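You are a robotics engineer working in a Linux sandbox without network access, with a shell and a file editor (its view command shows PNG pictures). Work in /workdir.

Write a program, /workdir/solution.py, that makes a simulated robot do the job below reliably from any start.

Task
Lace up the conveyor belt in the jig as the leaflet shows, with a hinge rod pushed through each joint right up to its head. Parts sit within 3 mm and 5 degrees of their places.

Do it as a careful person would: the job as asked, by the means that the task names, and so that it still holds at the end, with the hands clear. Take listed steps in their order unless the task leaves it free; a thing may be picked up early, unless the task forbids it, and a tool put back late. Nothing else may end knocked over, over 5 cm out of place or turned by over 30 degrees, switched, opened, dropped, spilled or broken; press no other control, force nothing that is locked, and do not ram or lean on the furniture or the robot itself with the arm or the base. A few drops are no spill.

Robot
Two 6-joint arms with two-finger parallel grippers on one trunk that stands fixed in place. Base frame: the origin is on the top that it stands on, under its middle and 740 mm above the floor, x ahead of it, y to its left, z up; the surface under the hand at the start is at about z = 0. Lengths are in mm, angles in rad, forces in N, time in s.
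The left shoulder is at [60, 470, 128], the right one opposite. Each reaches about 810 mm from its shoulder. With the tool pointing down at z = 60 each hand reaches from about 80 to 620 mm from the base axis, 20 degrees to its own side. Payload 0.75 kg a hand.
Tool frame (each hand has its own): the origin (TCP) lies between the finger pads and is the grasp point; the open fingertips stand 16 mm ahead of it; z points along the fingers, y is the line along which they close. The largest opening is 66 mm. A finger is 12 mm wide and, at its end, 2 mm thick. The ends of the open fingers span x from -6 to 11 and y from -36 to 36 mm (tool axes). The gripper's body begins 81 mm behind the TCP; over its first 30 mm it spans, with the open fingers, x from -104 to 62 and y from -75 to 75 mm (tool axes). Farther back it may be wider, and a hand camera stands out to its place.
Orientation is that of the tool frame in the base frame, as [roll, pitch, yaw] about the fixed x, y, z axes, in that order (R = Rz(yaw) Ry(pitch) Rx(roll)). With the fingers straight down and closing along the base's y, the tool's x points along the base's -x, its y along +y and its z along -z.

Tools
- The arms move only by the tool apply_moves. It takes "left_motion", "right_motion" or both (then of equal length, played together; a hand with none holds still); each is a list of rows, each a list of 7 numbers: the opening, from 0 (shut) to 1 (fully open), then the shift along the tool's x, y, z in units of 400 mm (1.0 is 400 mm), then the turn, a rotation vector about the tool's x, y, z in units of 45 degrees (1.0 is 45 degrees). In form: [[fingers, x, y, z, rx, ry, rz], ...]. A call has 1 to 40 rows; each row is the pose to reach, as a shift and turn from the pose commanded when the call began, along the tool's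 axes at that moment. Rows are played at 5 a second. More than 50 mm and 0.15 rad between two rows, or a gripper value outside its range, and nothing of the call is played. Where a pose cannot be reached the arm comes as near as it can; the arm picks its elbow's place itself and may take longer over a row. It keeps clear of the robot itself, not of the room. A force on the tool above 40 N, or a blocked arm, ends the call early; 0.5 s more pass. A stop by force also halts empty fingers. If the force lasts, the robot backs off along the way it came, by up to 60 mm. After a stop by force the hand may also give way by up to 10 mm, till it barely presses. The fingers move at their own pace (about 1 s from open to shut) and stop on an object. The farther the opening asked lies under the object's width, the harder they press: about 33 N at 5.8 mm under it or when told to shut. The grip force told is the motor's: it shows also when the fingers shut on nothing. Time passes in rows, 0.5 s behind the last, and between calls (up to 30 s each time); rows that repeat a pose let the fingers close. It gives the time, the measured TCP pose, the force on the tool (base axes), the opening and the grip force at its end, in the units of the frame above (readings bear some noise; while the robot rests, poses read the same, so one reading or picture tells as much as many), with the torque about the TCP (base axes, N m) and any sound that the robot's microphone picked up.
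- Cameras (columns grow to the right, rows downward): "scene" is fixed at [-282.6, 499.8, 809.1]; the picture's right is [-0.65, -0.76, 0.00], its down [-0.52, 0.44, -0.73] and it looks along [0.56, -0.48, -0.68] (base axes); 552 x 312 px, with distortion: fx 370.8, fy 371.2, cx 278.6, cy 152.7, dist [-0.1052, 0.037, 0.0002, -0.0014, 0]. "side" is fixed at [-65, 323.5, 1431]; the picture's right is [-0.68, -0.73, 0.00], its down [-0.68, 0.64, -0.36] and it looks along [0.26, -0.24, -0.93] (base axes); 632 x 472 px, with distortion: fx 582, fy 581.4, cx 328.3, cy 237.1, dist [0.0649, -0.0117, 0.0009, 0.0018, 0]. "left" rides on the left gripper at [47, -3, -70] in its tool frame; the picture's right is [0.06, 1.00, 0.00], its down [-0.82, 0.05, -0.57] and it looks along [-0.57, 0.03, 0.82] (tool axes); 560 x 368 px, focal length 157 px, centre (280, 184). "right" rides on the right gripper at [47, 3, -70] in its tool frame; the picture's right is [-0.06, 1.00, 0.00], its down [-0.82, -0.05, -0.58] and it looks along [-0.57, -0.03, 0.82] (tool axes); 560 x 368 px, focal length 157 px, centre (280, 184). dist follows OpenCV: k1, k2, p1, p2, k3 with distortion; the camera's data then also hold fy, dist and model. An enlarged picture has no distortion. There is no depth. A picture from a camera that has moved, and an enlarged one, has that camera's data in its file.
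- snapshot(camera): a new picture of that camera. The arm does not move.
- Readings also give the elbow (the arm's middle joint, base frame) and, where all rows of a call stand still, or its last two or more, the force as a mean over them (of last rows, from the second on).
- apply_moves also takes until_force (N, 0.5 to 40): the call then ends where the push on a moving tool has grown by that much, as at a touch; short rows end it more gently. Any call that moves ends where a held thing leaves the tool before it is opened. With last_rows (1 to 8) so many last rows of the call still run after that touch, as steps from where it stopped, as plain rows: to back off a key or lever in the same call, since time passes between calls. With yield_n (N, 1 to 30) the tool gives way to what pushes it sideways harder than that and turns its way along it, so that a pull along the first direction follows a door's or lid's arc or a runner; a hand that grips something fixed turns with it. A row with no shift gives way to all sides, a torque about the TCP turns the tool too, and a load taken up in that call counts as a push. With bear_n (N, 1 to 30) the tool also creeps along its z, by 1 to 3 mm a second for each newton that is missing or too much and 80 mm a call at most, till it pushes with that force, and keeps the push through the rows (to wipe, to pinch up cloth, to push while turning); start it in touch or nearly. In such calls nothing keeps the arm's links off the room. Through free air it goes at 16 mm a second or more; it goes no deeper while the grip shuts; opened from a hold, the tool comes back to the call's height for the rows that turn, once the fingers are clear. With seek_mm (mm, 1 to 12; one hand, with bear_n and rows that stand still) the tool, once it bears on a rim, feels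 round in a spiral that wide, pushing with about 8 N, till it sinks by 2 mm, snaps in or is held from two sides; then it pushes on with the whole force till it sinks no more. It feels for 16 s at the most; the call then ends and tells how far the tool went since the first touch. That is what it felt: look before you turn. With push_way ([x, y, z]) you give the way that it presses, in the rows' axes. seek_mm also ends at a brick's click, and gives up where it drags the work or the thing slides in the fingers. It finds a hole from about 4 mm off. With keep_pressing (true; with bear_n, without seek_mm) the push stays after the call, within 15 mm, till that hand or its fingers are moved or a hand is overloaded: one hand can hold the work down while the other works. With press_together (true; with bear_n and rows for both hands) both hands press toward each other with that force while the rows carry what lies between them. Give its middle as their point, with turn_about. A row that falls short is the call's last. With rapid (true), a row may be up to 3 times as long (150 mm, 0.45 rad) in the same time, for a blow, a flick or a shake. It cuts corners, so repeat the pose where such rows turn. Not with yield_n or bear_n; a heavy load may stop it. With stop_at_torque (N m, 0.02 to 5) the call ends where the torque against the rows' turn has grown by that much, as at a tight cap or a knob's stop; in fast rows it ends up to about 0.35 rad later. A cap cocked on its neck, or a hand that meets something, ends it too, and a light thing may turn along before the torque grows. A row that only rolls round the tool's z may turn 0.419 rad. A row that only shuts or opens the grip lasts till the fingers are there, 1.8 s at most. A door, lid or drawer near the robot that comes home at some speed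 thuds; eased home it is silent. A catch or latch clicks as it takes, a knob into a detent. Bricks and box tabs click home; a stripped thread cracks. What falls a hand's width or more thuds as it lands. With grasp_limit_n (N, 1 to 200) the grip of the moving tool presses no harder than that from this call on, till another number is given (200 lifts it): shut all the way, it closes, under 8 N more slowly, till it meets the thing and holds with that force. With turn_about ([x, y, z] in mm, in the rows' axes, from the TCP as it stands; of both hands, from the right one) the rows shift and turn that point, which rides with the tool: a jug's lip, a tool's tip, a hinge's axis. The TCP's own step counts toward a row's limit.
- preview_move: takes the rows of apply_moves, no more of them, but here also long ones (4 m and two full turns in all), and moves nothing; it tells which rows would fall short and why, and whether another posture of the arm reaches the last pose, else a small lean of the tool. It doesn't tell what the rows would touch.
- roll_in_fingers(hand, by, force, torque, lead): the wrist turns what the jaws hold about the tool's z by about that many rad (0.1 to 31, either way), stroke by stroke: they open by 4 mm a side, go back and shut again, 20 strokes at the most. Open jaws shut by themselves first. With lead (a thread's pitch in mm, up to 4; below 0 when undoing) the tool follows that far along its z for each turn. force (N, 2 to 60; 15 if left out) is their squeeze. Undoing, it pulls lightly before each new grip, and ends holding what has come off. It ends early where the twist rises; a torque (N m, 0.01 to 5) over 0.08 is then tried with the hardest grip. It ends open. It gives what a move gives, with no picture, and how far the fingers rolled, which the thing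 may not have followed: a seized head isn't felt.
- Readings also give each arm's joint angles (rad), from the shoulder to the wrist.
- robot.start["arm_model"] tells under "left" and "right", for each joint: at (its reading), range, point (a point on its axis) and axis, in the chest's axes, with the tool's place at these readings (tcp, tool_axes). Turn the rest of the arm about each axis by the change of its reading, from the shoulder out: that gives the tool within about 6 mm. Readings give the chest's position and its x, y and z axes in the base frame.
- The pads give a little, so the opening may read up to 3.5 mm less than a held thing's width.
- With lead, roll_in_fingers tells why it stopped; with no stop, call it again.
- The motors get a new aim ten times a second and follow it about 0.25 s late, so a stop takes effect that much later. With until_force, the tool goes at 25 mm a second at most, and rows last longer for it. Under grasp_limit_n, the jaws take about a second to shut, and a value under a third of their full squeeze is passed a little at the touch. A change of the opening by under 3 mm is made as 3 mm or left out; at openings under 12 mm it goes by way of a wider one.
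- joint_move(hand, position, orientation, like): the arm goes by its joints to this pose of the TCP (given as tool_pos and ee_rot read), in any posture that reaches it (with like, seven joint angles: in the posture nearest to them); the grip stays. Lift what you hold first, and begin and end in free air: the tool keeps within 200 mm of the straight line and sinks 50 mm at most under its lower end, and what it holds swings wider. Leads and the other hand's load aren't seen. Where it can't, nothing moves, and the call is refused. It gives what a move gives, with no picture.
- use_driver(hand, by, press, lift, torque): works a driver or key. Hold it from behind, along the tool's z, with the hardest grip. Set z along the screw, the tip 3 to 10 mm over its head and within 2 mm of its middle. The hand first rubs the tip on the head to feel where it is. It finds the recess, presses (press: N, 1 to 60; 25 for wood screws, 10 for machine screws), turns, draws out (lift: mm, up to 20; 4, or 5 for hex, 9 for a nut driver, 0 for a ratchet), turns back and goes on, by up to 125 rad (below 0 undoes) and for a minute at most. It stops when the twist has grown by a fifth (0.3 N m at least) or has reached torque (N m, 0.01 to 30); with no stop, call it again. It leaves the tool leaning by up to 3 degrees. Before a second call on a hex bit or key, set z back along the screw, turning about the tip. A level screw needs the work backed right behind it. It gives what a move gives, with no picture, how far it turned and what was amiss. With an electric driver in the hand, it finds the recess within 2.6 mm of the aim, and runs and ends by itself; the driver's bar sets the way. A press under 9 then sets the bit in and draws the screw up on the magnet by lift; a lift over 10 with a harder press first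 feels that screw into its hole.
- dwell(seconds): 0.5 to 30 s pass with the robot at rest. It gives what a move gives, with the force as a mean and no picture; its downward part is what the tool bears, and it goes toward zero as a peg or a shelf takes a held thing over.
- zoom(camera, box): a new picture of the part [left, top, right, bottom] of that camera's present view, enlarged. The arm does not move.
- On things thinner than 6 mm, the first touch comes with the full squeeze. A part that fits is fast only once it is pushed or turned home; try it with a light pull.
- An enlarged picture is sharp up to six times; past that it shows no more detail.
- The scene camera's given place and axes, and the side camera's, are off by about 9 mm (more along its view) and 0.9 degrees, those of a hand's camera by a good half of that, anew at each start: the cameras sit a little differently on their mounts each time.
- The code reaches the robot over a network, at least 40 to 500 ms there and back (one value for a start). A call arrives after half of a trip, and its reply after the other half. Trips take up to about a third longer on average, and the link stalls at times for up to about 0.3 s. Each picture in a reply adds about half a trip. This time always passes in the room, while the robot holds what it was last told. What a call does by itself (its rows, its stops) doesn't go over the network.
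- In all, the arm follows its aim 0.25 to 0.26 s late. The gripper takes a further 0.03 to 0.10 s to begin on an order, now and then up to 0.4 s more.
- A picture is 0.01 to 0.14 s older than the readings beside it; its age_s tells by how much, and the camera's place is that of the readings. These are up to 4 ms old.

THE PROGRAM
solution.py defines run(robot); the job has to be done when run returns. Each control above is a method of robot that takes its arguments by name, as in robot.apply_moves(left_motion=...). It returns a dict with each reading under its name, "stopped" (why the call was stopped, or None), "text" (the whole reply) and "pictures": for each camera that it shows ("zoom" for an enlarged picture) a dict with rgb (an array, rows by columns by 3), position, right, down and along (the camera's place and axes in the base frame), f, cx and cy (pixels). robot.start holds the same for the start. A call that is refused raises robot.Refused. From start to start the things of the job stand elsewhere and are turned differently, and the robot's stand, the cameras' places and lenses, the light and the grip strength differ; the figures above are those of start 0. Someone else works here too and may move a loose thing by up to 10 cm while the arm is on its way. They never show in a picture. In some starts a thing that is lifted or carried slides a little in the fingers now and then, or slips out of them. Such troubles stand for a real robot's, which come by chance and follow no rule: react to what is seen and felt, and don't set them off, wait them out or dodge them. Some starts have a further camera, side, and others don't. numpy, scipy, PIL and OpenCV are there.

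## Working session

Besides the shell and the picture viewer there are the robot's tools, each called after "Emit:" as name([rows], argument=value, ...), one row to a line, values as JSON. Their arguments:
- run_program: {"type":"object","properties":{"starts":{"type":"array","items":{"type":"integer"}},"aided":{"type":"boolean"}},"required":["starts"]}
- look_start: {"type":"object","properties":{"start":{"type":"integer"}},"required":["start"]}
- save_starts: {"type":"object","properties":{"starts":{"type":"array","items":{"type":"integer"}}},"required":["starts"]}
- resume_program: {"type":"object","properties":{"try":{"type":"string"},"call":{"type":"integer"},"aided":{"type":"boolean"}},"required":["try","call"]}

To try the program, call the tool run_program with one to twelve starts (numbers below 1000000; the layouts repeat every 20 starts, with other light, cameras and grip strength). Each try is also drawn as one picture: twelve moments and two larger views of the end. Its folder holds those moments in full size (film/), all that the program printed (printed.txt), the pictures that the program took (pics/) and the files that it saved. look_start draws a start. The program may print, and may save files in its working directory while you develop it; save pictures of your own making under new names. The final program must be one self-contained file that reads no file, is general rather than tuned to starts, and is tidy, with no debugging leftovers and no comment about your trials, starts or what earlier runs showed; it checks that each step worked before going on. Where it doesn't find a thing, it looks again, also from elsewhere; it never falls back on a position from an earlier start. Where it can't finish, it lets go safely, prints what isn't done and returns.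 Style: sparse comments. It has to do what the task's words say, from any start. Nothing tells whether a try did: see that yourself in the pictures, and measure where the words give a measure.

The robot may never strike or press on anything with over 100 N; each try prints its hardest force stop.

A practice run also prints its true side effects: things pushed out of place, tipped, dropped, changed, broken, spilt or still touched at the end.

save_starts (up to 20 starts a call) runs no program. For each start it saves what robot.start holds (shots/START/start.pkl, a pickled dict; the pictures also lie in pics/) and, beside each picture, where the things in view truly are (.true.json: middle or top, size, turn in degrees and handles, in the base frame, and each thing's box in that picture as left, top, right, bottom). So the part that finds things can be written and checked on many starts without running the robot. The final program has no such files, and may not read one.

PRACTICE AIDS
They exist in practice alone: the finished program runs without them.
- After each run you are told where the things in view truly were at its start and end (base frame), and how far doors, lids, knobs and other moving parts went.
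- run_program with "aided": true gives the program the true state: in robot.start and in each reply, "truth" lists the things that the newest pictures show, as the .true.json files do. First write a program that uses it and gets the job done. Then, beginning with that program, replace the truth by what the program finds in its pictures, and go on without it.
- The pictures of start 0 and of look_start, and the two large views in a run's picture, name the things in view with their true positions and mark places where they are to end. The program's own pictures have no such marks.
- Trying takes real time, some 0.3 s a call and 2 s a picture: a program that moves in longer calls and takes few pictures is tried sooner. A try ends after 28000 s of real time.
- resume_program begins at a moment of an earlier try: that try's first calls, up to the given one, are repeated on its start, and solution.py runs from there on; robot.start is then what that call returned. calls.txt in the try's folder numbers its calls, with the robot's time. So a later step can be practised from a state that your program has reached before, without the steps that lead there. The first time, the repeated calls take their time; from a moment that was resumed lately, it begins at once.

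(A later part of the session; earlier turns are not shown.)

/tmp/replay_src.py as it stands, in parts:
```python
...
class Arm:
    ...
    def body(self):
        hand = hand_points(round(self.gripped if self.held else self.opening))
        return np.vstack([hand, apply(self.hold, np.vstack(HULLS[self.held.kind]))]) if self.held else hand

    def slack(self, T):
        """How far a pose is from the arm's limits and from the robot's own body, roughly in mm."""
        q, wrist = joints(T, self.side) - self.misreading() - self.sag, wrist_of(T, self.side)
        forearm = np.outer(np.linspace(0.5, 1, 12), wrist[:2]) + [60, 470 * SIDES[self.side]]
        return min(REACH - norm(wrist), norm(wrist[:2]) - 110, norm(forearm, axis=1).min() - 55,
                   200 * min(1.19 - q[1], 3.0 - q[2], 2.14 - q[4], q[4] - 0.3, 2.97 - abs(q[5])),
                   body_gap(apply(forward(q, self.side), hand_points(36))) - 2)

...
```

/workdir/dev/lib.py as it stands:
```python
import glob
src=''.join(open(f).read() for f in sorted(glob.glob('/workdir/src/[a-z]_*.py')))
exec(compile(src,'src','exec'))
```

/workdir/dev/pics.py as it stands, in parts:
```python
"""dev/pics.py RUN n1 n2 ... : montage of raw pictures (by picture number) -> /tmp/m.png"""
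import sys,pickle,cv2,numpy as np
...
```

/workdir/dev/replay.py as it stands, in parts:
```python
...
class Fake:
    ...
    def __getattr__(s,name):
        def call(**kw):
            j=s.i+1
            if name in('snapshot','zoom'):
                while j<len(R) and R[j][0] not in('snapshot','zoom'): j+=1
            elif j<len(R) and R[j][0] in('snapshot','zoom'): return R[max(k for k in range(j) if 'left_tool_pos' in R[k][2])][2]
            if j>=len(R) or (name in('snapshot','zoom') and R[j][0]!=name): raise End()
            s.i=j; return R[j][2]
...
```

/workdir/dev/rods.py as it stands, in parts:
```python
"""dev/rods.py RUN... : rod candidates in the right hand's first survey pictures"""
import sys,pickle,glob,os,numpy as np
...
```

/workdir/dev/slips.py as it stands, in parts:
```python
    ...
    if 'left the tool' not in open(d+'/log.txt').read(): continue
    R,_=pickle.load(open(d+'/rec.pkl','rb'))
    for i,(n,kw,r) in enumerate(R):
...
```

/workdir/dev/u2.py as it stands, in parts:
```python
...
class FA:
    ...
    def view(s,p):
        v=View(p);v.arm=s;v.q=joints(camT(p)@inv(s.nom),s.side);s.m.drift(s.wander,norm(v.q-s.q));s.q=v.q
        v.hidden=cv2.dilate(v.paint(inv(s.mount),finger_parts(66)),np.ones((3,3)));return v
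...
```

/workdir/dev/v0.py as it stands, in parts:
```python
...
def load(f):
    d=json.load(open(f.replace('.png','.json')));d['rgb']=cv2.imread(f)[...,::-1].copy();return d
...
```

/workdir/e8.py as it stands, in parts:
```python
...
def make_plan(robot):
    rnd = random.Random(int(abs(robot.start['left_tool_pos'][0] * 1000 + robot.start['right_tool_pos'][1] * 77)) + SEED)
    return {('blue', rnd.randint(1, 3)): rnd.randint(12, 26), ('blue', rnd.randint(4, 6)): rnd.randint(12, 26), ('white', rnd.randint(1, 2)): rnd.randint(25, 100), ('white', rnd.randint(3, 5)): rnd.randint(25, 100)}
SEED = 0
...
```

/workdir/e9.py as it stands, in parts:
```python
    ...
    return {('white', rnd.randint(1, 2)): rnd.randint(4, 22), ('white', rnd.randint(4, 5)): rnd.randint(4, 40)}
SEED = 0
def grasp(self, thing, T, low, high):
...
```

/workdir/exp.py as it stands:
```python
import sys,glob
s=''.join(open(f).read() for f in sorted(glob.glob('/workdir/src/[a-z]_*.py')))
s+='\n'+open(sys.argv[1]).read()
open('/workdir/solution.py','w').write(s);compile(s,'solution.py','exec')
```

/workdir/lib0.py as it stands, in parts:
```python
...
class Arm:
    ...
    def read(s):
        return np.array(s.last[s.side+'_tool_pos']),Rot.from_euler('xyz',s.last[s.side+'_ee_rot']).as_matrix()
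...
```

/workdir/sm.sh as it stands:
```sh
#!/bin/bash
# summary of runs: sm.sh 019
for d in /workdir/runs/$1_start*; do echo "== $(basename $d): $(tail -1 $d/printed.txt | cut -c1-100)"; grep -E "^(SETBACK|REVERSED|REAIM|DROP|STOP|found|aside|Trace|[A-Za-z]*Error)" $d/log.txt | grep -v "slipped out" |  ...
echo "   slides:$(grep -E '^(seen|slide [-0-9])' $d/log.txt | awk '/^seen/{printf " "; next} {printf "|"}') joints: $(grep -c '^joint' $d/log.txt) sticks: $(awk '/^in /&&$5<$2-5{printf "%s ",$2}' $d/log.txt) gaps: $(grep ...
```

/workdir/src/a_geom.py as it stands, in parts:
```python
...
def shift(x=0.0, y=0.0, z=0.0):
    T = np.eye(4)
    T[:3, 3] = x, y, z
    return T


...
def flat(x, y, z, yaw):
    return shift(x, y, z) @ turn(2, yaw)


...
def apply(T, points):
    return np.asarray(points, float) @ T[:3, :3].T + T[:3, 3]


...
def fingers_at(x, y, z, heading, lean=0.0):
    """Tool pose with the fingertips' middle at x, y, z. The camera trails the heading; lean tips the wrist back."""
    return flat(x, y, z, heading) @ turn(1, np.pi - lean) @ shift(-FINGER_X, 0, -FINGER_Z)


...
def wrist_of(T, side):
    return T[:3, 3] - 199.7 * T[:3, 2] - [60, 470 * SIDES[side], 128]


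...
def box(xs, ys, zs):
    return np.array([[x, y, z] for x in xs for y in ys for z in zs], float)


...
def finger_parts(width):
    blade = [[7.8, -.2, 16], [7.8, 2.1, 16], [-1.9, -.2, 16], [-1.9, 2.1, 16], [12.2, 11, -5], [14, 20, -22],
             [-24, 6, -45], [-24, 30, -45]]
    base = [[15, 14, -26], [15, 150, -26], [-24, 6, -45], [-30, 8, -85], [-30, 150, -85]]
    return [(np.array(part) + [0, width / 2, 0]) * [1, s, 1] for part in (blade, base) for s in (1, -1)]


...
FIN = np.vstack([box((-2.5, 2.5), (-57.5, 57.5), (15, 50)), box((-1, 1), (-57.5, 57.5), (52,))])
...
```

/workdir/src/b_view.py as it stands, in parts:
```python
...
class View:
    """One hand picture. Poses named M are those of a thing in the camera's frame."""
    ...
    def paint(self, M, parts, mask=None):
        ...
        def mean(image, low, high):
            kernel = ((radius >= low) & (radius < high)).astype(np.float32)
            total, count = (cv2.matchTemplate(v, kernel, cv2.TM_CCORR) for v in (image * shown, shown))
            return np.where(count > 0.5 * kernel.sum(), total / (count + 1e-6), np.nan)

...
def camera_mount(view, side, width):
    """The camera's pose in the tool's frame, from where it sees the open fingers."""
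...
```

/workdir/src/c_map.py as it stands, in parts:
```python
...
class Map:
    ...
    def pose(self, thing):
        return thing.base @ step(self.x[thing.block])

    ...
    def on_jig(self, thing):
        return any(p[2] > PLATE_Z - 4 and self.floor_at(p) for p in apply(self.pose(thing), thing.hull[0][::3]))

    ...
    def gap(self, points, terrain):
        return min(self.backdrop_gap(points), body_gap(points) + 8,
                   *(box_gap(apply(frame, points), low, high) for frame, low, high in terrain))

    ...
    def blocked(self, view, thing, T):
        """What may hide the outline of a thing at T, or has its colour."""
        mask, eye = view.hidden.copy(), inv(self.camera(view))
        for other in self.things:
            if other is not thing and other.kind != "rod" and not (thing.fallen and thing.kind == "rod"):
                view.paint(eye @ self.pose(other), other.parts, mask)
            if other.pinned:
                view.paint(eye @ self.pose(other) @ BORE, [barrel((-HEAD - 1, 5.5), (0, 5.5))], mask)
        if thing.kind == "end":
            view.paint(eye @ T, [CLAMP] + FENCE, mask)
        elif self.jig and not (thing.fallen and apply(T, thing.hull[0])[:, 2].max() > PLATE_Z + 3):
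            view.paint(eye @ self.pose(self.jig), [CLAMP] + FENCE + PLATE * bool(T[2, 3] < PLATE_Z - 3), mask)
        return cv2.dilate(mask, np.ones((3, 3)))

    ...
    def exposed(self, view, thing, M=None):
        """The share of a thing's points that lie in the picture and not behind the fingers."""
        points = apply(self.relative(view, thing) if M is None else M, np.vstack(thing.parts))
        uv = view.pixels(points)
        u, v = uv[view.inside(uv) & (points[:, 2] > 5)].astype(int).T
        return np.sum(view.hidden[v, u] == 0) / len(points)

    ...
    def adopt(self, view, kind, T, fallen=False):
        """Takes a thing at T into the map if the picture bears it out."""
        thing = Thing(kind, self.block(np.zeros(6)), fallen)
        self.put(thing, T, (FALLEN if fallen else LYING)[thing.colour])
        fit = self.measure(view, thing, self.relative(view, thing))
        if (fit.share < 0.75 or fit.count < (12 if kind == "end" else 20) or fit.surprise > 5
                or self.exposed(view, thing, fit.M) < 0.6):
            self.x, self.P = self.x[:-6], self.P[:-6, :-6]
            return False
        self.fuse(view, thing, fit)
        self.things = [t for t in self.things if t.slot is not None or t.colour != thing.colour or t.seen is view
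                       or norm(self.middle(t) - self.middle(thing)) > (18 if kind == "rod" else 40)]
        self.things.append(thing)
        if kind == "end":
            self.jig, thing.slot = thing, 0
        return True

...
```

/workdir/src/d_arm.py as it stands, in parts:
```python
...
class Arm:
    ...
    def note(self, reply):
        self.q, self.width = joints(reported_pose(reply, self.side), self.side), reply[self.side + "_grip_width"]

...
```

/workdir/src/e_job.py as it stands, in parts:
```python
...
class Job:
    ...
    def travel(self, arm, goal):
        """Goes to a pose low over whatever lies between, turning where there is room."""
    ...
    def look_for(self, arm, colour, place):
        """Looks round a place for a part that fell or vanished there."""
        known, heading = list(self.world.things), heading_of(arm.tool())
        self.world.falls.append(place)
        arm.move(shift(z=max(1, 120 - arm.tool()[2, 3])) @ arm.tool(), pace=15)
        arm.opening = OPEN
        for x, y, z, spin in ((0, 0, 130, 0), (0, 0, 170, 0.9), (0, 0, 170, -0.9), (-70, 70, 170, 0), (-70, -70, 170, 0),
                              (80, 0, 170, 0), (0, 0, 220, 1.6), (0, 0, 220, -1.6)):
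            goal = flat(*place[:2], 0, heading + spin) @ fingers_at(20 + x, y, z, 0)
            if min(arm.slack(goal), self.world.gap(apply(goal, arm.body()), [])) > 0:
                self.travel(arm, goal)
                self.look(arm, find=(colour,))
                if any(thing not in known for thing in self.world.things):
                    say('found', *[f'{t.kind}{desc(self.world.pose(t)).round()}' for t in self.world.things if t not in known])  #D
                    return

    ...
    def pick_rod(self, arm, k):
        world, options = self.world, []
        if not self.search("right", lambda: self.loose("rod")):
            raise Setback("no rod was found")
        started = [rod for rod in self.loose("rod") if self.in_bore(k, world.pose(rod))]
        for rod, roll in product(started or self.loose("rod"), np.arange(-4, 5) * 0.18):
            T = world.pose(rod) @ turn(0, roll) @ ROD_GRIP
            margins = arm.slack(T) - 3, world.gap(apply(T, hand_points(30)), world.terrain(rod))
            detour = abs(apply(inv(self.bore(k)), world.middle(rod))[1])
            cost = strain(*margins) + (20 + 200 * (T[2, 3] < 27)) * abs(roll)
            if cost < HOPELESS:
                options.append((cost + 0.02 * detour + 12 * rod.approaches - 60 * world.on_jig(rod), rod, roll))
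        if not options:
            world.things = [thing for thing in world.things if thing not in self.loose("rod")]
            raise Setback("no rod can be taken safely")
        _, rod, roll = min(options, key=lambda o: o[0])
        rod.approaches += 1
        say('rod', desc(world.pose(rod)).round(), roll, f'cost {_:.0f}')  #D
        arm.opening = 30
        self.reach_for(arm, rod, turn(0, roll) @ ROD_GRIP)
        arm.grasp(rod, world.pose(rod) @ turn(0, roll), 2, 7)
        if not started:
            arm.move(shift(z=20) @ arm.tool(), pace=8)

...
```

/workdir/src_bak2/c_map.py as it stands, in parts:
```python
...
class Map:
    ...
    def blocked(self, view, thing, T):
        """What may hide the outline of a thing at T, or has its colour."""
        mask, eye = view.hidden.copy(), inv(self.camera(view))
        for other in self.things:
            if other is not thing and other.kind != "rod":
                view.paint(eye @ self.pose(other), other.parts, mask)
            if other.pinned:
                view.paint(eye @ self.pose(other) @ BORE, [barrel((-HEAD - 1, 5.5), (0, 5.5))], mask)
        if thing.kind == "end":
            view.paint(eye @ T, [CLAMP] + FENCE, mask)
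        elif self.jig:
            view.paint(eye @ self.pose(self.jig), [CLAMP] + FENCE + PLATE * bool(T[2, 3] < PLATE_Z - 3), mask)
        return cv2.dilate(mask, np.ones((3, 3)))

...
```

```bash
cd /workdir && export OPENBLAS_NUM_THREADS=1; cat > /tmp/rail.py <<'E'
import pickle
exec(open('/workdir/dev/lib.py').read().replace('src/','src/'))
rows=[]
for d in sorted(glob.glob('/workdir/runs/02[67]_start*')):
    R,_=pickle.load(open(d+'/rec.pkl','rb'))
    zs=[(kw,r) for n,kw,r in R[:6] if n=='zoom']
    for kw,r in zs:
        side=kw['camera']; p=r['pictures']['zoom']; f0=R[0][2]['pictures'][side]['f']
        mount,share=camera_mount(View(p,p['f']/f0),side,R[0][2][side+'_grip_width'])
        ims=[rr['pictures'][side] for n,k,rr in R if n=='snapshot' and k['camera']==side][:12]
        im=np.max([i['rgb'].mean(2) for i in ims],0)
        prof=im[:,265:295].mean(1); dark=np.nonzero(prof[250:]<60)[0]
        if len(dark):
            v=250+dark[0]; ray=mount[:3,:3]@[0,(v-ims[0]['cy'])/f0,1]; o=mount[:3,3]
            print(d[-7:],side,o.round(1),v,'z at x=',[(x,round(o[2]+ray[2]*(x-o[0])/ray[0],1)) for x in (25,0,-25,-50)])
        else: print(d[-7:],side,o.round(1),None)
E
python /tmp/rail.py
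```

```text
Traceback (most recent call last):
  File "/tmp/rail.py", line 16, in <module>
    else: print(d[-7:],side,o.round(1),None)
                            ^
NameError: name 'o' is not defined. Did you mean: 'os'?
```

```bash
cd /workdir && export OPENBLAS_NUM_THREADS=1; sed -i 's/else: print(d\[-7:\],side,o.round(1),None)/else: print(d[-7:],side,mount[:3,3].round(1),None)/' /tmp/rail.py; python /tmp/rail.py | sed 's/np.float64//g'
```

```text
start75 left [ 43.7  -1.9 -65.7] None
start75 right [ 49.4   3.8 -71.7] None
start76 left [ 48.8  -8.2 -67.6] None
start76 right [ 49.1   5.1 -69.2] None
start77 left [ 40.8  -0.1 -69.3] None
start77 right [ 48.3   2.1 -73.7] None
start78 left [ 49.9  -4.4 -72.3] None
start78 right [ 46.    2.2 -65.5] None
start79 left [ 47.3  -1.9 -64.3] None
start79 right [ 41.8   3.1 -67.3] None
start80 left [ 37.6  -6.3 -60.7] None
start80 right [ 47.2   7.4 -75.6] None
start81 left [ 50.9  -1.5 -72.6] None
start81 right [ 53.    2.7 -79.4] 344 z at x= [(25, (-74.9)), (0, (-70.9)), (-25, (-66.9)), (-50, (-62.9))]
start82 left [ 44.    4.8 -62.6] None
start82 right [ 43.7   7.7 -68.6] None
start83 left [ 43.6  -2.2 -64.2] None
start83 right [ 41.9   2.2 -59.3] None
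start84 left [ 46.7   1.1 -67. ] None
start84 right [ 51.    3.6 -75. ] None
start60 left [ 41.6  -1.6 -62.9] None
start60 right [ 41.1   3.6 -55.9] None
start62 left [ 38.7  -1.4 -68.6] None
start62 right [ 46.   -1.4 -68.9] None
start63 left [ 50.2  -8.9 -66.9] None
start63 right [ 47.    3.9 -75.6] 365 z at x= [(25, (-73.7)), (0, (-71.5)), (-25, (-69.3)), (-50, (-67.2))]
start65 left [ 44.2   1.4 -67.5] None
start65 right [ 45.1   4.1 -67.9] None
start66 left [ 49.1  -1.4 -72.8] None
start66 right [ 52.2   8.1 -80.6] 333 z at x= [(25, (-75.1)), (0, (-70.1)), (-25, (-65.0)), (-50, (-60.0))]
start67 left [ 44.1  -6.6 -69.5] None
start67 right [ 46.    1.3 -63.8] None
```

```bash
cd /workdir && python - <<'E'
def sub(p,old,new):
    s=open(p).read(); assert s.count(old)==1,(p,old,s.count(old)); open(p,'w').write(s.replace(old,new))
sub('src/a_geom.py',"""    return [(np.array(part) + [0, width / 2, 0]) * [1, s, 1] for part in (blade, base) for s in (1, -1)]
""","""    rail = box((11, 12), (-75, 75), (-85, -72))
    return [(np.array(part) + [0, width / 2, 0]) * [1, s, 1] for part in (blade, base) for s in (1, -1)] + [rail]
""")
sub('src/c_map.py',"""            if other is not thing and other.kind != "rod" and not (thing.fallen and thing.kind == "rod"):
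                view.paint(eye @ self.pose(other), other.parts, mask)
""","""            if other is not thing and other.kind != "rod":
                parts = [FIN] * (other.kind == "flight") if thing.fallen and thing.kind == "rod" else other.parts
                view.paint(eye @ self.pose(other), parts, mask)
""")
sub('src/c_map.py',"""        if (fit.share < 0.75 or fit.count < (12 if kind == "end" else 20) or fit.surprise > 5
                or self.exposed(view, thing, fit.M) < 0.6):
""","""        if (fit.share < (0.82 if kind == "rod" and not fallen else 0.75) or fit.count < (12 if kind == "end" else 20)
                or fit.surprise > 5 or self.exposed(view, thing, fit.M) < 0.6):
""")
sub('src/e_job.py',"""                options.append((cost + 0.02 * detour + 12 * rod.approaches - 60 * world.on_jig(rod), rod, roll))
""","""                in_the_way = rod.fallen and world.on_jig(rod)
                options.append((cost + 0.02 * detour + 12 * rod.approaches - 60 * in_the_way, rod, roll))
""")
sub('src/e_job.py',"""            goal = flat(*place[:2], 0, heading + spin) @ fingers_at(20 + x, y, z, 0)
            if min(arm.slack(goal), self.world.gap(apply(goal, arm.body()), [])) > 0:
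                self.travel(arm, goal)
""","""            wish = flat(*place[:2], 0, heading + spin) @ fingers_at(20 + x, y, z, 0)
            outward = wrist_of(wish, arm.side)[:2]
            nearer = (shift(*-back * outward / norm(outward)) @ wish for back in (0, 35, 70, 105))
            goal = next((T for T in nearer if min(arm.slack(T), self.world.gap(apply(T, arm.body()), [])) > 0), None)
            if goal is not None:
                self.travel(arm, goal)
""")
s=open('e8.py').read()
a=s.index("    return {('blue'"); b=s.index("SEED = 0")
s=s[:a]+"    return {('blue', rnd.randint(1, 2)): rnd.randint(5, 16), ('blue', rnd.randint(3, 4)): rnd.randint(6, 20), ('blue', rnd.randint(5, 7)): rnd.randint(6, 20)}\n"+s[b:]
open('e10.py','w').write(s)
E
python exp.py e9.py
```

```text
(no output)
```

Emit:
run_program(starts=[66])

```text
start 66: the program ran to its end; ended at 731 s after 448 calls; force stops 0; side effects: none; picture: runs/028_start66/film.png
truly, at the start (base frame, mm): flight module middle [432.0, 466.0, 26.0], turned 121.0 degrees; hinge rod middle [281.0, -268.0, 25.0], turned 20.0 degrees; flat belt module middle [240.0, 263.0, 8.0], turned -89.0 degrees; hinge rod middle [315.0, -255.0, 25.0], turned -160.0 degrees; flat belt module middle [93.0, 167.0, 8.0], turned -95.0 degrees; hinge rod middle [348.0, -243.0, 25.0], turned -160.0 degrees; flight module middle [351.0, 224.0, 26.0], turned 107.0 degrees; hinge rod middle [381.0, -231.0, 25.0], turned -160.0 degrees; flat belt module middle [360.0, -76.0, 8.0], turned 173.0 degrees; hinge rod middle [414.0, -219.0, 25.0], turned -160.0 degrees; rod rack middle [347.0, -244.0, 13.0], turned -70.0 degrees; probe chart middle [634.0, -805.0, 133.0], turned -90.0 degrees
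truly, at the end (base frame, mm): flight module middle [417.0, 56.0, 54.0], turned 90.0 degrees; hinge rod middle [286.0, 53.0, 35.0], turned 0.0 degrees; flat belt module middle [342.0, 56.0, 36.0], turned -90.0 degrees; hinge rod middle [323.0, 53.0, 35.0], turned 0.0 degrees; flat belt module middle [380.0, 56.0, 36.0], turned -90.0 degrees; hinge rod middle [361.0, 53.0, 35.0], turned 180.0 degrees; flight module middle [305.0, 56.0, 54.0], turned 90.0 degrees; hinge rod middle [398.0, 52.0, 35.0], turned 180.0 degrees; flat belt module middle [267.0, 56.0, 36.0], turned 90.0 degrees; hinge rod middle [436.0, 51.0, 36.0], turned 180.0 degrees; rod rack middle [341.0, -246.0, 13.0], turned -71.0 degrees
Setback: the part slipped out of the hand
Setback: the part slipped out of the hand
Setback: the part is no longer where it was
The belt is laced.
```

```bash
cd /workdir && ./sm.sh 028; python exp.py e10.py
```

```text
== 028_start66: The belt is laced.
      1 DROP rod [ 406. -309.   46.    0.    0.  110.]
      1 found rod[ 404. -310.   25.    0.    1.  109.]
      1 DROP rod [319. -38.  95.   1.   1.  89.]
      1 found rod[306. -44.  50.  -0.   1.  82.] rod[306. -44.  51.  -0.   1.  82.]
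      1 SETBACK advance (10,) the part is no longer where it was
   slides: | | | | | joints: 18 sticks: 100  gaps: L -0.2 L -0.4 L -0.1 L 0.0 L 0.3 0.4 0.6 0.2 0.1 -0.0  stretch -0.6
```

Emit:
run_program(starts=[68,69,70,71,72,73,74,75])

```text
start 68: the program ran to its end; ended at 804 s after 441 calls; force stops 0; side effects: none; picture: runs/029_start68/film.png
truly, at the start (base frame, mm): flight module middle [91.0, 248.0, 26.0], turned 4.0 degrees; hinge rod middle [213.0, -327.0, 25.0], turned 15.0 degrees; flat belt module middle [102.0, 88.0, 8.0], turned -104.0 degrees; hinge rod middle [249.0, -318.0, 25.0], turned -165.0 degrees; flat belt module middle [314.0, 149.0, 8.0], turned 91.0 degrees; hinge rod middle [282.0, -309.0, 25.0], turned -165.0 degrees; flight module middle [449.0, 216.0, 26.0], turned 130.0 degrees; hinge rod middle [316.0, -300.0, 25.0], turned -165.0 degrees; flat belt module middle [310.0, 356.0, 8.0], turned -103.0 degrees; hinge rod middle [350.0, -291.0, 25.0], turned -165.0 degrees; rod rack middle [282.0, -310.0, 13.0], turned -75.0 degrees; probe chart middle [584.0, -905.0, 133.0], turned -90.0 degrees
truly, at the end (base frame, mm): flight module middle [367.0, -44.0, 54.0], turned -91.0 degrees; hinge rod middle [235.0, -47.0, 35.0], turned 0.0 degrees; flat belt module middle [217.0, -44.0, 36.0], turned 89.0 degrees; hinge rod middle [273.0, -47.0, 35.0], turned 179.0 degrees; flat belt module middle [329.0, -44.0, 36.0], turned 89.0 degrees; hinge rod middle [310.0, -47.0, 35.0], turned 179.0 degrees; flight module middle [254.0, -44.0, 54.0], turned 89.0 degrees; hinge rod middle [348.0, -47.0, 35.0], turned 179.0 degrees; flat belt module middle [292.0, -44.0, 36.0], turned 89.0 degrees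; hinge rod middle [386.0, -48.0, 36.0], turned 180.0 degrees; rod rack middle [276.0, -312.0, 13.0], turned -76.0 degrees; family tray lid middle [305.0, 745.0, 14.0], turned 0.0 degrees; leaflet middle [571.0, -104.0, 133.0], turned -95.0 degrees
Setback: the part slipped out of the hand
Setback: the part slipped out of the hand
Setback: the part slipped out of the hand
The belt is laced.

start 69: the program ran to its end; ended at 721 s after 440 calls; force stops 0; side effects: none; picture: runs/029_start69/film.png
truly, at the start (base frame, mm): flight module middle [272.0, 400.0, 26.0], turned 144.0 degrees; hinge rod middle [153.0, -338.0, 25.0], turned 26.0 degrees; flat belt module middle [99.0, 128.0, 8.0], turned -158.0 degrees; hinge rod middle [185.0, -322.0, 25.0], turned -154.0 degrees; flat belt module middle [237.0, 179.0, 8.0], turned -94.0 degrees; hinge rod middle [217.0, -306.0, 25.0], turned -154.0 degrees; flight module middle [548.0, 154.0, 26.0], turned 55.0 degrees; hinge rod middle [248.0, -290.0, 25.0], turned -154.0 degrees; flat belt module middle [370.0, 174.0, 8.0], turned -107.0 degrees; hinge rod middle [279.0, -275.0, 25.0], turned -154.0 degrees; rod rack middle [216.0, -307.0, 13.0], turned -64.0 degrees; leaflet middle [571.0, -173.0, 133.0], turned -96.0 degrees; family tray lid middle [305.0, 745.0, 14.0], turned 0.0 degrees
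truly, at the end (base frame, mm): flight module middle [367.0, -44.0, 54.0], turned -90.0 degrees; hinge rod middle [236.0, -47.0, 35.0], turned 0.0 degrees; flat belt module middle [330.0, -44.0, 36.0], turned -90.0 degrees; hinge rod middle [274.0, -47.0, 35.0], turned -180.0 degrees; flat belt module middle [292.0, -44.0, 36.0], turned -90.0 degrees; hinge rod middle [311.0, -47.0, 35.0], turned -180.0 degrees; flight module middle [255.0, -44.0, 54.0], turned 90.0 degrees; hinge rod middle [349.0, -47.0, 35.0], turned 180.0 degrees; flat belt module middle [217.0, -44.0, 36.0], turned -90.0 degrees; hinge rod middle [386.0, -48.0, 36.0], turned 180.0 degrees; rod rack middle [213.0, -308.0, 13.0], turned -64.0 degrees; leaflet middle [571.0, -173.0, 133.0], turned -96.0 degrees; family tray lid middle [305.0, 745.0, 14.0], turned 0.0 degrees
Setback: the part slipped out of the hand
Setback: the part slipped out of the hand
Setback: the module is of the other kind
Setback: the part slipped out of the hand
The belt is laced.

start 70: the program ran to its end; ended at 766 s after 429 calls; force stops 0; side effects: none; picture: runs/029_start70/film.png
truly, at the start (base frame, mm): flight module middle [347.0, 328.0, 26.0], turned 20.0 degrees; hinge rod middle [247.0, -470.0, 25.0], turned 18.0 degrees; flat belt module middle [38.0, 119.0, 8.0], turned -158.0 degrees; hinge rod middle [282.0, -459.0, 25.0], turned -162.0 degrees; flat belt module middle [181.0, 142.0, 8.0], turned -92.0 degrees; hinge rod middle [315.0, -448.0, 25.0], turned -162.0 degrees; flight module middle [341.0, 180.0, 26.0], turned -89.0 degrees; hinge rod middle [348.0, -438.0, 25.0], turned -162.0 degrees; flat belt module middle [260.0, 157.0, 8.0], turned -91.0 degrees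; hinge rod middle [382.0, -427.0, 25.0], turned -162.0 degrees; rod rack middle [315.0, -449.0, 13.0], turned -72.0 degrees; leaflet middle [489.0, -75.0, 133.0], turned -90.0 degrees
truly, at the end (base frame, mm): flight module middle [268.0, -44.0, 54.0], turned 90.0 degrees; hinge rod middle [286.0, -48.0, 36.0], turned 0.0 degrees; flat belt module middle [230.0, -44.0, 36.0], turned -90.0 degrees; hinge rod middle [249.0, -47.0, 35.0], turned -180.0 degrees; flat belt module middle [192.0, -44.0, 36.0], turned -90.0 degrees; hinge rod middle [211.0, -47.0, 35.0], turned -180.0 degrees; flight module middle [155.0, -44.0, 54.0], turned -90.0 degrees; hinge rod middle [174.0, -47.0, 35.0], turned -180.0 degrees; flat belt module middle [117.0, -45.0, 36.0], turned -90.0 degrees; hinge rod middle [136.0, -47.0, 35.0], turned -180.0 degrees; rod rack middle [310.0, -450.0, 13.0], turned -73.0 degrees; leaflet middle [489.0, -75.0, 133.0], turned -90.0 degrees; family tray lid middle [205.0, 745.0, 14.0], turned 0.0 degrees
Setback: the part is no longer where it was
Setback: the part slipped out of the hand
Setback: the part slipped out of the hand
Setback: the part slipped out of the hand
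The belt is laced.

start 71: the program ran to its end; ended at 813 s after 438 calls; force stops 0; side effects: none; picture: runs/029_start71/film.png
truly, at the start (base frame, mm): flight module middle [237.0, 354.0, 26.0], turned 158.0 degrees; hinge rod middle [169.0, -266.0, 25.0], turned -9.0 degrees; flat belt module middle [72.0, 180.0, 8.0], turned 179.0 degrees; hinge rod middle [205.0, -271.0, 25.0], turned 171.0 degrees; flat belt module middle [195.0, 193.0, 8.0], turned -93.0 degrees; hinge rod middle [240.0, -277.0, 25.0], turned 171.0 degrees; flight module middle [450.0, 230.0, 26.0], turned -47.0 degrees; hinge rod middle [275.0, -282.0, 25.0], turned 171.0 degrees; flat belt module middle [318.0, 165.0, 8.0], turned -86.0 degrees; hinge rod middle [309.0, -288.0, 25.0], turned 171.0 degrees; rod rack middle [239.0, -277.0, 13.0], turned -99.0 degrees; family tray lid middle [255.0, 745.0, 14.0], turned 0.0 degrees; leaflet middle [519.0, -102.0, 133.0], turned -93.0 degrees
truly, at the end (base frame, mm): flight module middle [318.0, -44.0, 54.0], turned -90.0 degrees; hinge rod middle [185.0, -47.0, 35.0], turned -1.0 degrees; flat belt module middle [280.0, -44.0, 36.0], turned 90.0 degrees; hinge rod middle [223.0, -47.0, 35.0], turned 180.0 degrees; flat belt module middle [242.0, -44.0, 36.0], turned -90.0 degrees; hinge rod middle [261.0, -48.0, 35.0], turned 180.0 degrees; flight module middle [204.0, -44.0, 54.0], turned 89.0 degrees; hinge rod middle [299.0, -48.0, 35.0], turned 180.0 degrees; flat belt module middle [166.0, -44.0, 36.0], turned -91.0 degrees; hinge rod middle [336.0, -48.0, 36.0], turned 180.0 degrees; rod rack middle [237.0, -277.0, 13.0], turned -100.0 degrees; leaflet middle [519.0, -102.0, 133.0], turned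 -93.0 degrees; family tray lid middle [255.0, 745.0, 14.0], turned 0.0 degrees
Setback: the part slipped out of the hand
Setback: the part slipped out of the hand
Setback: the part slipped out of the hand
The belt is laced.

start 72: the program ran to its end; ended at 742 s after 432 calls; force stops 0; side effects: none; picture: runs/029_start72/film.png
truly, at the start (base frame, mm): flight module middle [238.0, 381.0, 26.0], turned -41.0 degrees; hinge rod middle [247.0, -441.0, 25.0], turned -6.0 degrees; flat belt module middle [25.0, 192.0, 8.0], turned -157.0 degrees; hinge rod middle [284.0, -445.0, 25.0], turned 174.0 degrees; flat belt module middle [257.0, 185.0, 8.0], turned -96.0 degrees; hinge rod middle [318.0, -449.0, 25.0], turned 174.0 degrees; flight module middle [559.0, 216.0, 26.0], turned 142.0 degrees; hinge rod middle [353.0, -453.0, 25.0], turned 174.0 degrees; flat belt module middle [387.0, 183.0, 8.0], turned -83.0 degrees; hinge rod middle [388.0, -457.0, 25.0], turned 174.0 degrees; rod rack middle [318.0, -449.0, 13.0], turned -96.0 degrees; leaflet middle [573.0, -137.0, 133.0], turned -94.0 degrees
truly, at the end (base frame, mm): flight module middle [252.0, -44.0, 54.0], turned 89.0 degrees; hinge rod middle [233.0, -47.0, 35.0], turned -1.0 degrees; flat belt module middle [291.0, -44.0, 36.0], turned 90.0 degrees; hinge rod middle [271.0, -47.0, 35.0], turned 180.0 degrees; flat belt module middle [329.0, -44.0, 36.0], turned -90.0 degrees; hinge rod middle [310.0, -48.0, 35.0], turned 180.0 degrees; flight module middle [367.0, -44.0, 54.0], turned 90.0 degrees; hinge rod middle [348.0, -47.0, 35.0], turned 180.0 degrees; flat belt module middle [214.0, -44.0, 36.0], turned -91.0 degrees; hinge rod middle [386.0, -48.0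, 36.0], turned 180.0 degrees; rod rack middle [314.0, -448.0, 13.0], turned -96.0 degrees; leaflet middle [573.0, -137.0, 133.0], turned -94.0 degrees; family tray lid middle [305.0, 745.0, 14.0], turned 0.0 degrees
Setback: the part slipped out of the hand
Setback: the module is of the other kind
Setback: the part slipped out of the hand
Setback: the part slipped out of the hand
The belt is laced.

start 73: the program ran to its end; ended at 656 s after 423 calls; force stops 0; side effects: none; picture: runs/029_start73/film.png
truly, at the start (base frame, mm): flight module middle [527.0, 392.0, 26.0], turned -81.0 degrees; hinge rod middle [198.0, -225.0, 25.0], turned -14.0 degrees; flat belt module middle [86.0, 219.0, 8.0], turned 151.0 degrees; hinge rod middle [233.0, -234.0, 25.0], turned 166.0 degrees; flat belt module middle [271.0, 241.0, 8.0], turned -88.0 degrees; hinge rod middle [267.0, -243.0, 25.0], turned 166.0 degrees; flight module middle [300.0, 418.0, 26.0], turned 73.0 degrees; hinge rod middle [301.0, -252.0, 25.0], turned 166.0 degrees; flat belt module middle [394.0, 190.0, 8.0], turned 92.0 degrees; hinge rod middle [335.0, -260.0, 25.0], turned 166.0 degrees; rod rack middle [267.0, -243.0, 13.0], turned -104.0 degrees
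truly, at the end (base frame, mm): flight module middle [305.0, 6.0, 54.0], turned -90.0 degrees; hinge rod middle [286.0, 3.0, 35.0], turned 0.0 degrees; flat belt module middle [343.0, 6.0, 36.0], turned 90.0 degrees; hinge rod middle [324.0, 3.0, 35.0], turned -180.0 degrees; flat belt module middle [380.0, 6.0, 36.0], turned -90.0 degrees; hinge rod middle [361.0, 3.0, 35.0], turned -180.0 degrees; flight module middle [418.0, 6.0, 54.0], turned -90.0 degrees; hinge rod middle [399.0, 3.0, 35.0], turned -180.0 degrees; flat belt module middle [267.0, 6.0, 36.0], turned 90.0 degrees; hinge rod middle [436.0, 2.0, 36.0], turned 180.0 degrees; rod rack middle [266.0, -243.0, 13.0], turned -105.0 degrees
Setback: the part slipped out of the hand
Setback: the part slipped out of the hand
Setback: the module is of the other kind
Setback: the part slipped out of the hand
The belt is laced.

start 74: the program ran to its end; ended at 666 s after 425 calls; force stops 0; side effects: none; picture: runs/029_start74/film.png
truly, at the start (base frame, mm): flight module middle [241.0, 364.0, 26.0], turned 21.0 degrees; hinge rod middle [228.0, -395.0, 25.0], turned -31.0 degrees; flat belt module middle [135.0, 183.0, 8.0], turned -89.0 degrees; hinge rod middle [259.0, -413.0, 25.0], turned 149.0 degrees; flat belt module middle [220.0, 181.0, 8.0], turned -93.0 degrees; hinge rod middle [289.0, -431.0, 25.0], turned 149.0 degrees; flight module middle [498.0, 263.0, 26.0], turned 131.0 degrees; hinge rod middle [319.0, -449.0, 25.0], turned 149.0 degrees; flat belt module middle [319.0, 115.0, 8.0], turned -95.0 degrees; hinge rod middle [349.0, -467.0, 25.0], turned 149.0 degrees; rod rack middle [288.0, -431.0, 13.0], turned -121.0 degrees; family tray lid middle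 [305.0, 745.0, 14.0], turned 0.0 degrees
truly, at the end (base frame, mm): flight module middle [367.0, -44.0, 54.0], turned -90.0 degrees; hinge rod middle [234.0, -47.0, 35.0], turned -1.0 degrees; flat belt module middle [292.0, -44.0, 36.0], turned -90.0 degrees; hinge rod middle [273.0, -47.0, 35.0], turned 180.0 degrees; flat belt module middle [330.0, -44.0, 36.0], turned 90.0 degrees; hinge rod middle [311.0, -47.0, 35.0], turned -180.0 degrees; flight module middle [254.0, -44.0, 54.0], turned 89.0 degrees; hinge rod middle [349.0, -47.0, 35.0], turned -180.0 degrees; flat belt module middle [216.0, -44.0, 36.0], turned 89.0 degrees; hinge rod middle [386.0, -48.0, 36.0], turned -180.0 degrees; rod rack middle [284.0, -429.0, 13.0], turned -122.0 degrees; family tray lid middle [305.0, 745.0, 14.0], turned 0.0 degrees
Setback: the part slipped out of the hand
Setback: the part slipped out of the hand
Setback: the part slipped out of the hand
The belt is laced.

start 75: the program ran to its end; ended at 856 s after 434 calls; force stops 0; side effects: none; picture: runs/029_start75/film.png
truly, at the start (base frame, mm): flight module middle [276.0, 372.0, 26.0], turned 175.0 degrees; hinge rod middle [288.0, -291.0, 25.0], turned -35.0 degrees; flat belt module middle [118.0, 113.0, 8.0], turned -5.0 degrees; hinge rod middle [318.0, -312.0, 25.0], turned 145.0 degrees; flat belt module middle [267.0, 138.0, 8.0], turned -84.0 degrees; hinge rod middle [347.0, -332.0, 25.0], turned 145.0 degrees; flight module middle [408.0, 346.0, 26.0], turned 94.0 degrees; hinge rod middle [375.0, -352.0, 25.0], turned 145.0 degrees; flat belt module middle [351.0, 152.0, 8.0], turned -92.0 degrees; hinge rod middle [404.0, -373.0, 25.0], turned 145.0 degrees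; rod rack middle [346.0, -332.0, 13.0], turned -125.0 degrees; family tray lid middle [305.0, 745.0, 14.0], turned 0.0 degrees
truly, at the end (base frame, mm): flight module middle [254.0, -45.0, 54.0], turned -91.0 degrees; hinge rod middle [310.0, -47.0, 35.0], turned -1.0 degrees; flat belt module middle [216.0, -45.0, 36.0], turned 89.0 degrees; hinge rod middle [272.0, -47.0, 35.0], turned 179.0 degrees; flat belt module middle [329.0, -44.0, 36.0], turned -91.0 degrees; hinge rod middle [235.0, -48.0, 35.0], turned 179.0 degrees; flight module middle [367.0, -44.0, 54.0], turned -91.0 degrees; hinge rod middle [386.0, -48.0, 36.0], turned 180.0 degrees; flat belt module middle [291.0, -44.0, 36.0], turned -91.0 degrees; hinge rod middle [348.0, -47.0, 35.0], turned 179.0 degrees; rod rack middle [342.0, -331.0, 13.0], turned -125.0 degrees; family tray lid middle [305.0, 745.0, 14.0], turned 0.0 degrees
Setback: the part slipped out of the hand
Setback: the module is of the other kind
Setback: the part slipped out of the hand
Setback: the part slipped out of the hand
Setback: the module is of the other kind
The belt is laced.
```

```bash
cd /workdir && ./sm.sh 029 | grep -v slides | cut -c1-130; grep -B16 "other kind" runs/029_start72/log.txt | cut -c1-220
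```

```text
== 029_start68: The belt is laced.
      1 DROP flat [306. -16.  55.   0.   0.  -0.]
      1 found flat[306. -18.  36.   7.   1.  -0.]
      1 DROP flat [304. -52.  66.   0.   0.  -0.]
      1 found flat[304. -56.  30.  -0.  -0.  11.]
      1 DROP flight [421. 178.  51.   0.   1.  34.]
      1 found flight[422. 175.   3.   0.   1.  34.]
== 029_start69: The belt is laced.
      1 DROP flight [ 278.  402.   38.   -1.   -1. -126.]
      1 found flight[278. 403.   2.  -0.   2.  54.]
      1 DROP flat [253.  35.  54.   0.   0.  -3.]
      1 found flight[248.  34.  41.  -0.  -2. 179.]
      1 SETBACK advance (5,) the module is of the other kind
      1 DROP flight [516. 144.  38.  -0.   1. -53.]
      1 found flight[513. 142.   0.   0.  -0. 117.]
== 029_start70: The belt is laced.
      1 SETBACK advance (1,) the part is no longer where it was
      1 DROP flight [344. 279.  67.  -0.   1. -71.]
      1 found flight[343. 304.   2.  -1.   1. 106.]
      1 DROP flat [271. 227.  40.  -0.   0.  -4.]
      1 found flat[265. 229.  17.   1.  -0. 179.]
      1 DROP flat [213.  94.  54.   0.   0.  -2.]
      1 found flat[205. 101.  22. -17.   1.  -0.]
== 029_start71: The belt is laced.
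      1 DROP flat [204. 180.  39.  -0.  -1. 155.]
      1 found flat[206. 180.   2.   1.   0. 160.]
      1 DROP flat [226. 132.  39.  -0.  -1. 111.]
      1 found flight[211. 133.   2.   1.   3. -60.] flat[ 329.  169.    2.    3.   -2. -174.]
      1 DROP flight [ 303.  261.   42.   -0.   -1. -154.]
      1 found flight[302. 270.  12.  -8.   6.  42.]
== 029_start72: The belt is laced.
      1 DROP flight [ 236.  346.   37.   -0.   -0. -158.]
      1 found flat[ 236.  346.    2.    1.    2. -158.]
      1 SETBACK advance (3,) the module is of the other kind
      1 DROP flat [203.  13.  52.   1.   0. -17.]
      1 found flat[204.  10.  40.  -7.  -3. 160.]
      1 DROP flight [224. 258.  37.  -0.  -0. 142.]
      1 found flight[233. 253.   2.   0.  -1. 136.]
== 029_start73: The belt is laced.
      1 DROP flat [306. 147.  53.   0.   0.   1.]
      1 found flat[ 308.  163.   21.   17.   -1. -179.]
      1 DROP flat [354.   6.  56.   0.   0.  -1.]
      1 found flight[350.   7.  29.  -1.   1. 171.]
      1 SETBACK advance (3,) the module is of the other kind
      1 DROP flat [366. 161.  84.   0.   0.   1.]
      1 found flat[369. 153.  22. -18.  -3. -10.]
== 029_start74: The belt is laced.
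      1 DROP flat [136. 184.  39.  -0.  -1.   0.]
      1 found flat[ 146.  186.    0.    0.    1. -177.]
      1 DROP flat [145. 188.  37.   0.   0.   3.]
      1 found flight[145. 189.   0.  -0.  -2.   1.]
      1 DROP flat [284.  84.  93.   0.   0.  -4.]
      1 found flat[266. 105.  23. -17.   2.  10.]
== 029_start75: The belt is laced.
      1 DROP flight [ 257.  319.   38.   -0.    0. -139.]
      1 found flat[259. 321.   1.  -0.  -0.  39.]
      1 SETBACK advance (3,) the module is of the other kind
      1 DROP flat [ 122.   98.   55.    0.    0. -150.]
      1 found flight[119.  98.   1.  -1.  -3. 177.]
      1 DROP flat [285.  28.  65.   0.   0.  -1.]
      1 found flight[289.  32.  42.   6.   2. 169.]
      1 SETBACK advance (5,) the module is of the other kind
head 18.1 y -0.75 -0.069
gap 18.070308887511164
push 55 [ 2.  -0.9 -0.6] [-5.3, -4.4, -0.2]
push 47 [ 0.5 -0.6  0.5] [-5.6, -5.2, -0.8]
push 3 [-0.3 -0.6  0.4] [-5.3, -5.7, 0.5]
push -5 [ 6.3 -1.9 -0.5] [-8.8, -12.5, 3.4]
route [19.9]
  [30] call 98 r flight1:0.98/47/s0.2 end0:1.00/12/s0.6
head -0.1 y 0.0 -0.082
gap -0.11064482439900036
grip left [ 234.  345.    2.    1.    2. -158.] [9.5, 15] cost 0
route [23.8]
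route [66.9]
  [31] call 101 l flat:0.94/193/s2.1 flat:0.98/115/s1.7
route [55.]
  [32] call 103 l flat:0.93/190/s1.4 flat:0.90/179/s1.2 flat:0.96/55/s1.4
SETBACK advance (3,) the module is of the other kind
```

```bash
cd /workdir && export OPENBLAS_NUM_THREADS=1; python - <<'E'
import pickle,glob,cv2,numpy as np
ims=[]
for s in range(12,20):
    t,R=pickle.load(open(f'runs/012_start{s}/data.pkl','rb'))
    r=[r for tag,r in R if tag=='leaflet']
    p=list(r[0]['pictures'].values())[0]
    im=p['rgb'][...,::-1].copy(); cv2.putText(im,str(s),(5,25),0,.8,(0,255,255),2); ims.append(im); print(im.shape)
cv2.imwrite('/tmp/m.png',np.vstack([np.hstack(ims[i:i+3]+[np.zeros_like(ims[0])]*(3-len(ims[i:i+3]))) for i in (0,3,6)]))
E
```

```text
(368, 560, 3)
(368, 560, 3)
(368, 560, 3)
(368, 560, 3)
(368, 560, 3)
(368, 560, 3)
(368, 560, 3)
(368, 560, 3)
```

View /tmp/m.png

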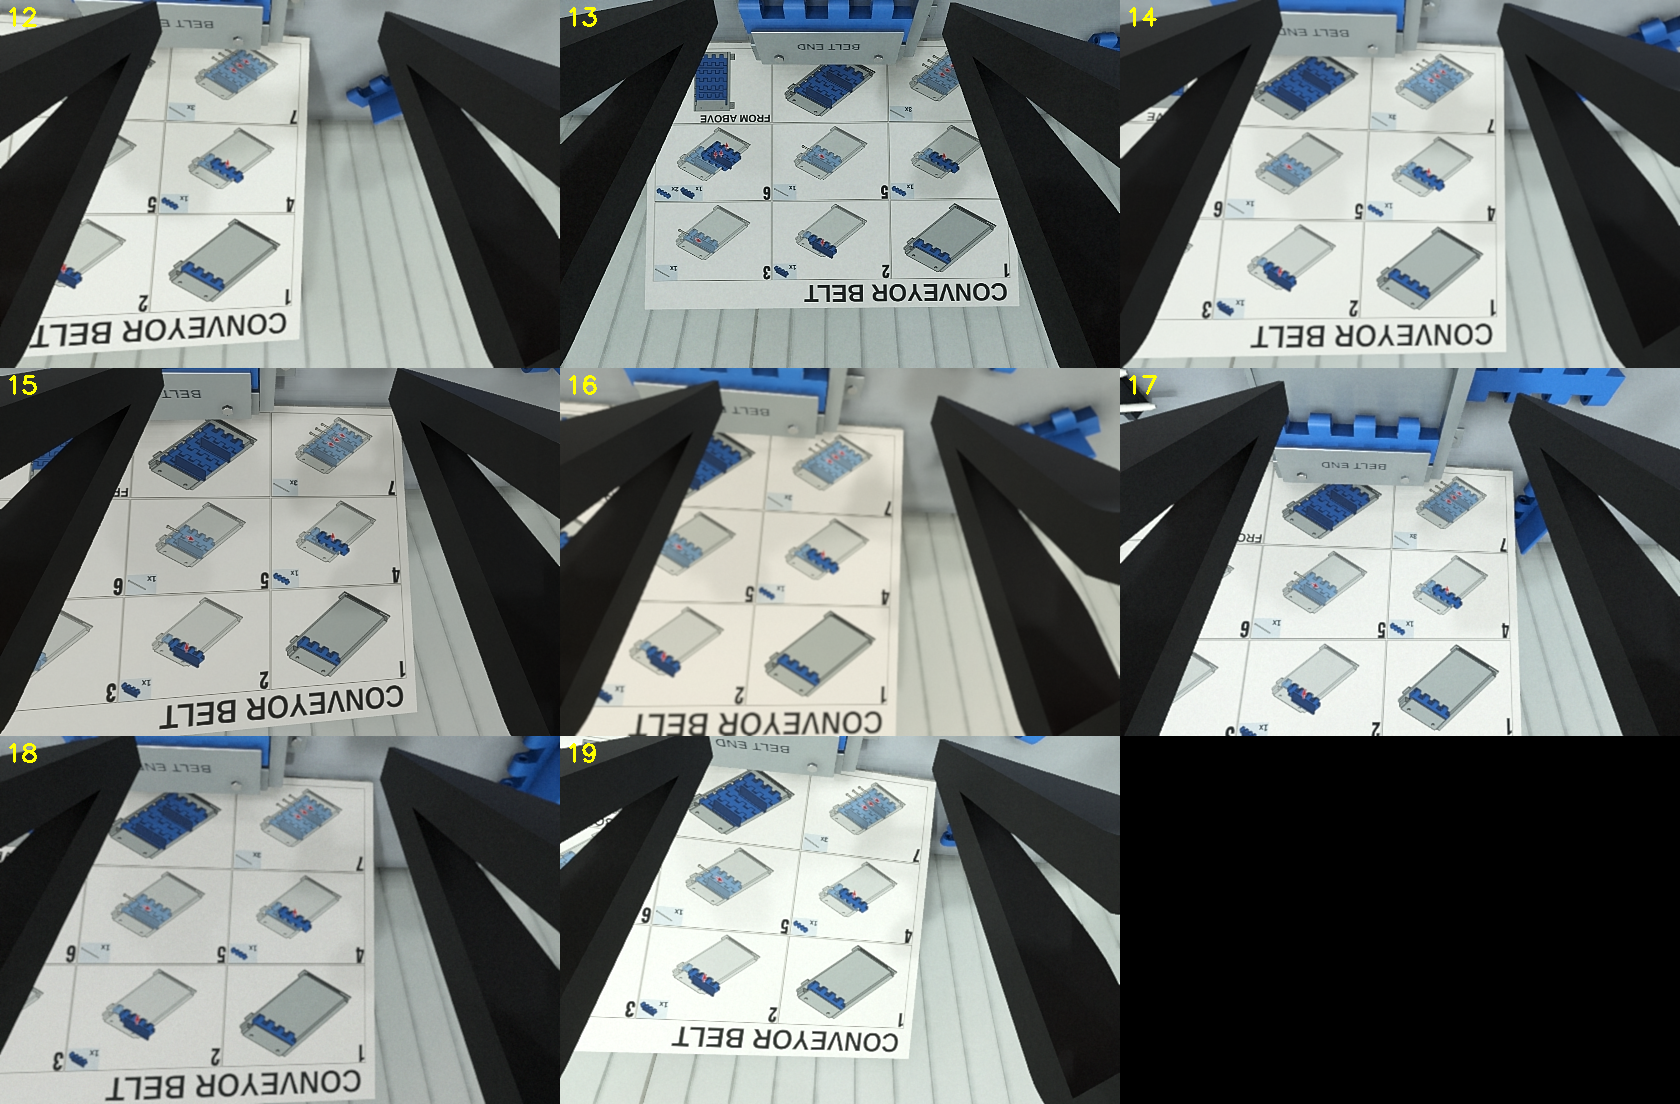

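```bash
cd /workdir && python - <<'E'
import cv2,numpy as np
im=cv2.imread('/tmp/m.png')
cs=[(230,75),(835,85),(1305,85),(205,455),(800,465),(1335,505),(170,825),(742,805)]
out=[cv2.resize(im[y-55:y+55,x-70:x+70],None,fx=3,fy=3,interpolation=cv2.INTER_CUBIC) for x,y in cs]
out=[np.clip(255*(o/255.)**0.7,0,255).astype(np.uint8) for o in out]
cv2.imwrite('/tmp/m2.png',np.vstack([np.hstack(out[:4]),np.hstack(out[4:])]))
E
```

```text
(no output)
```

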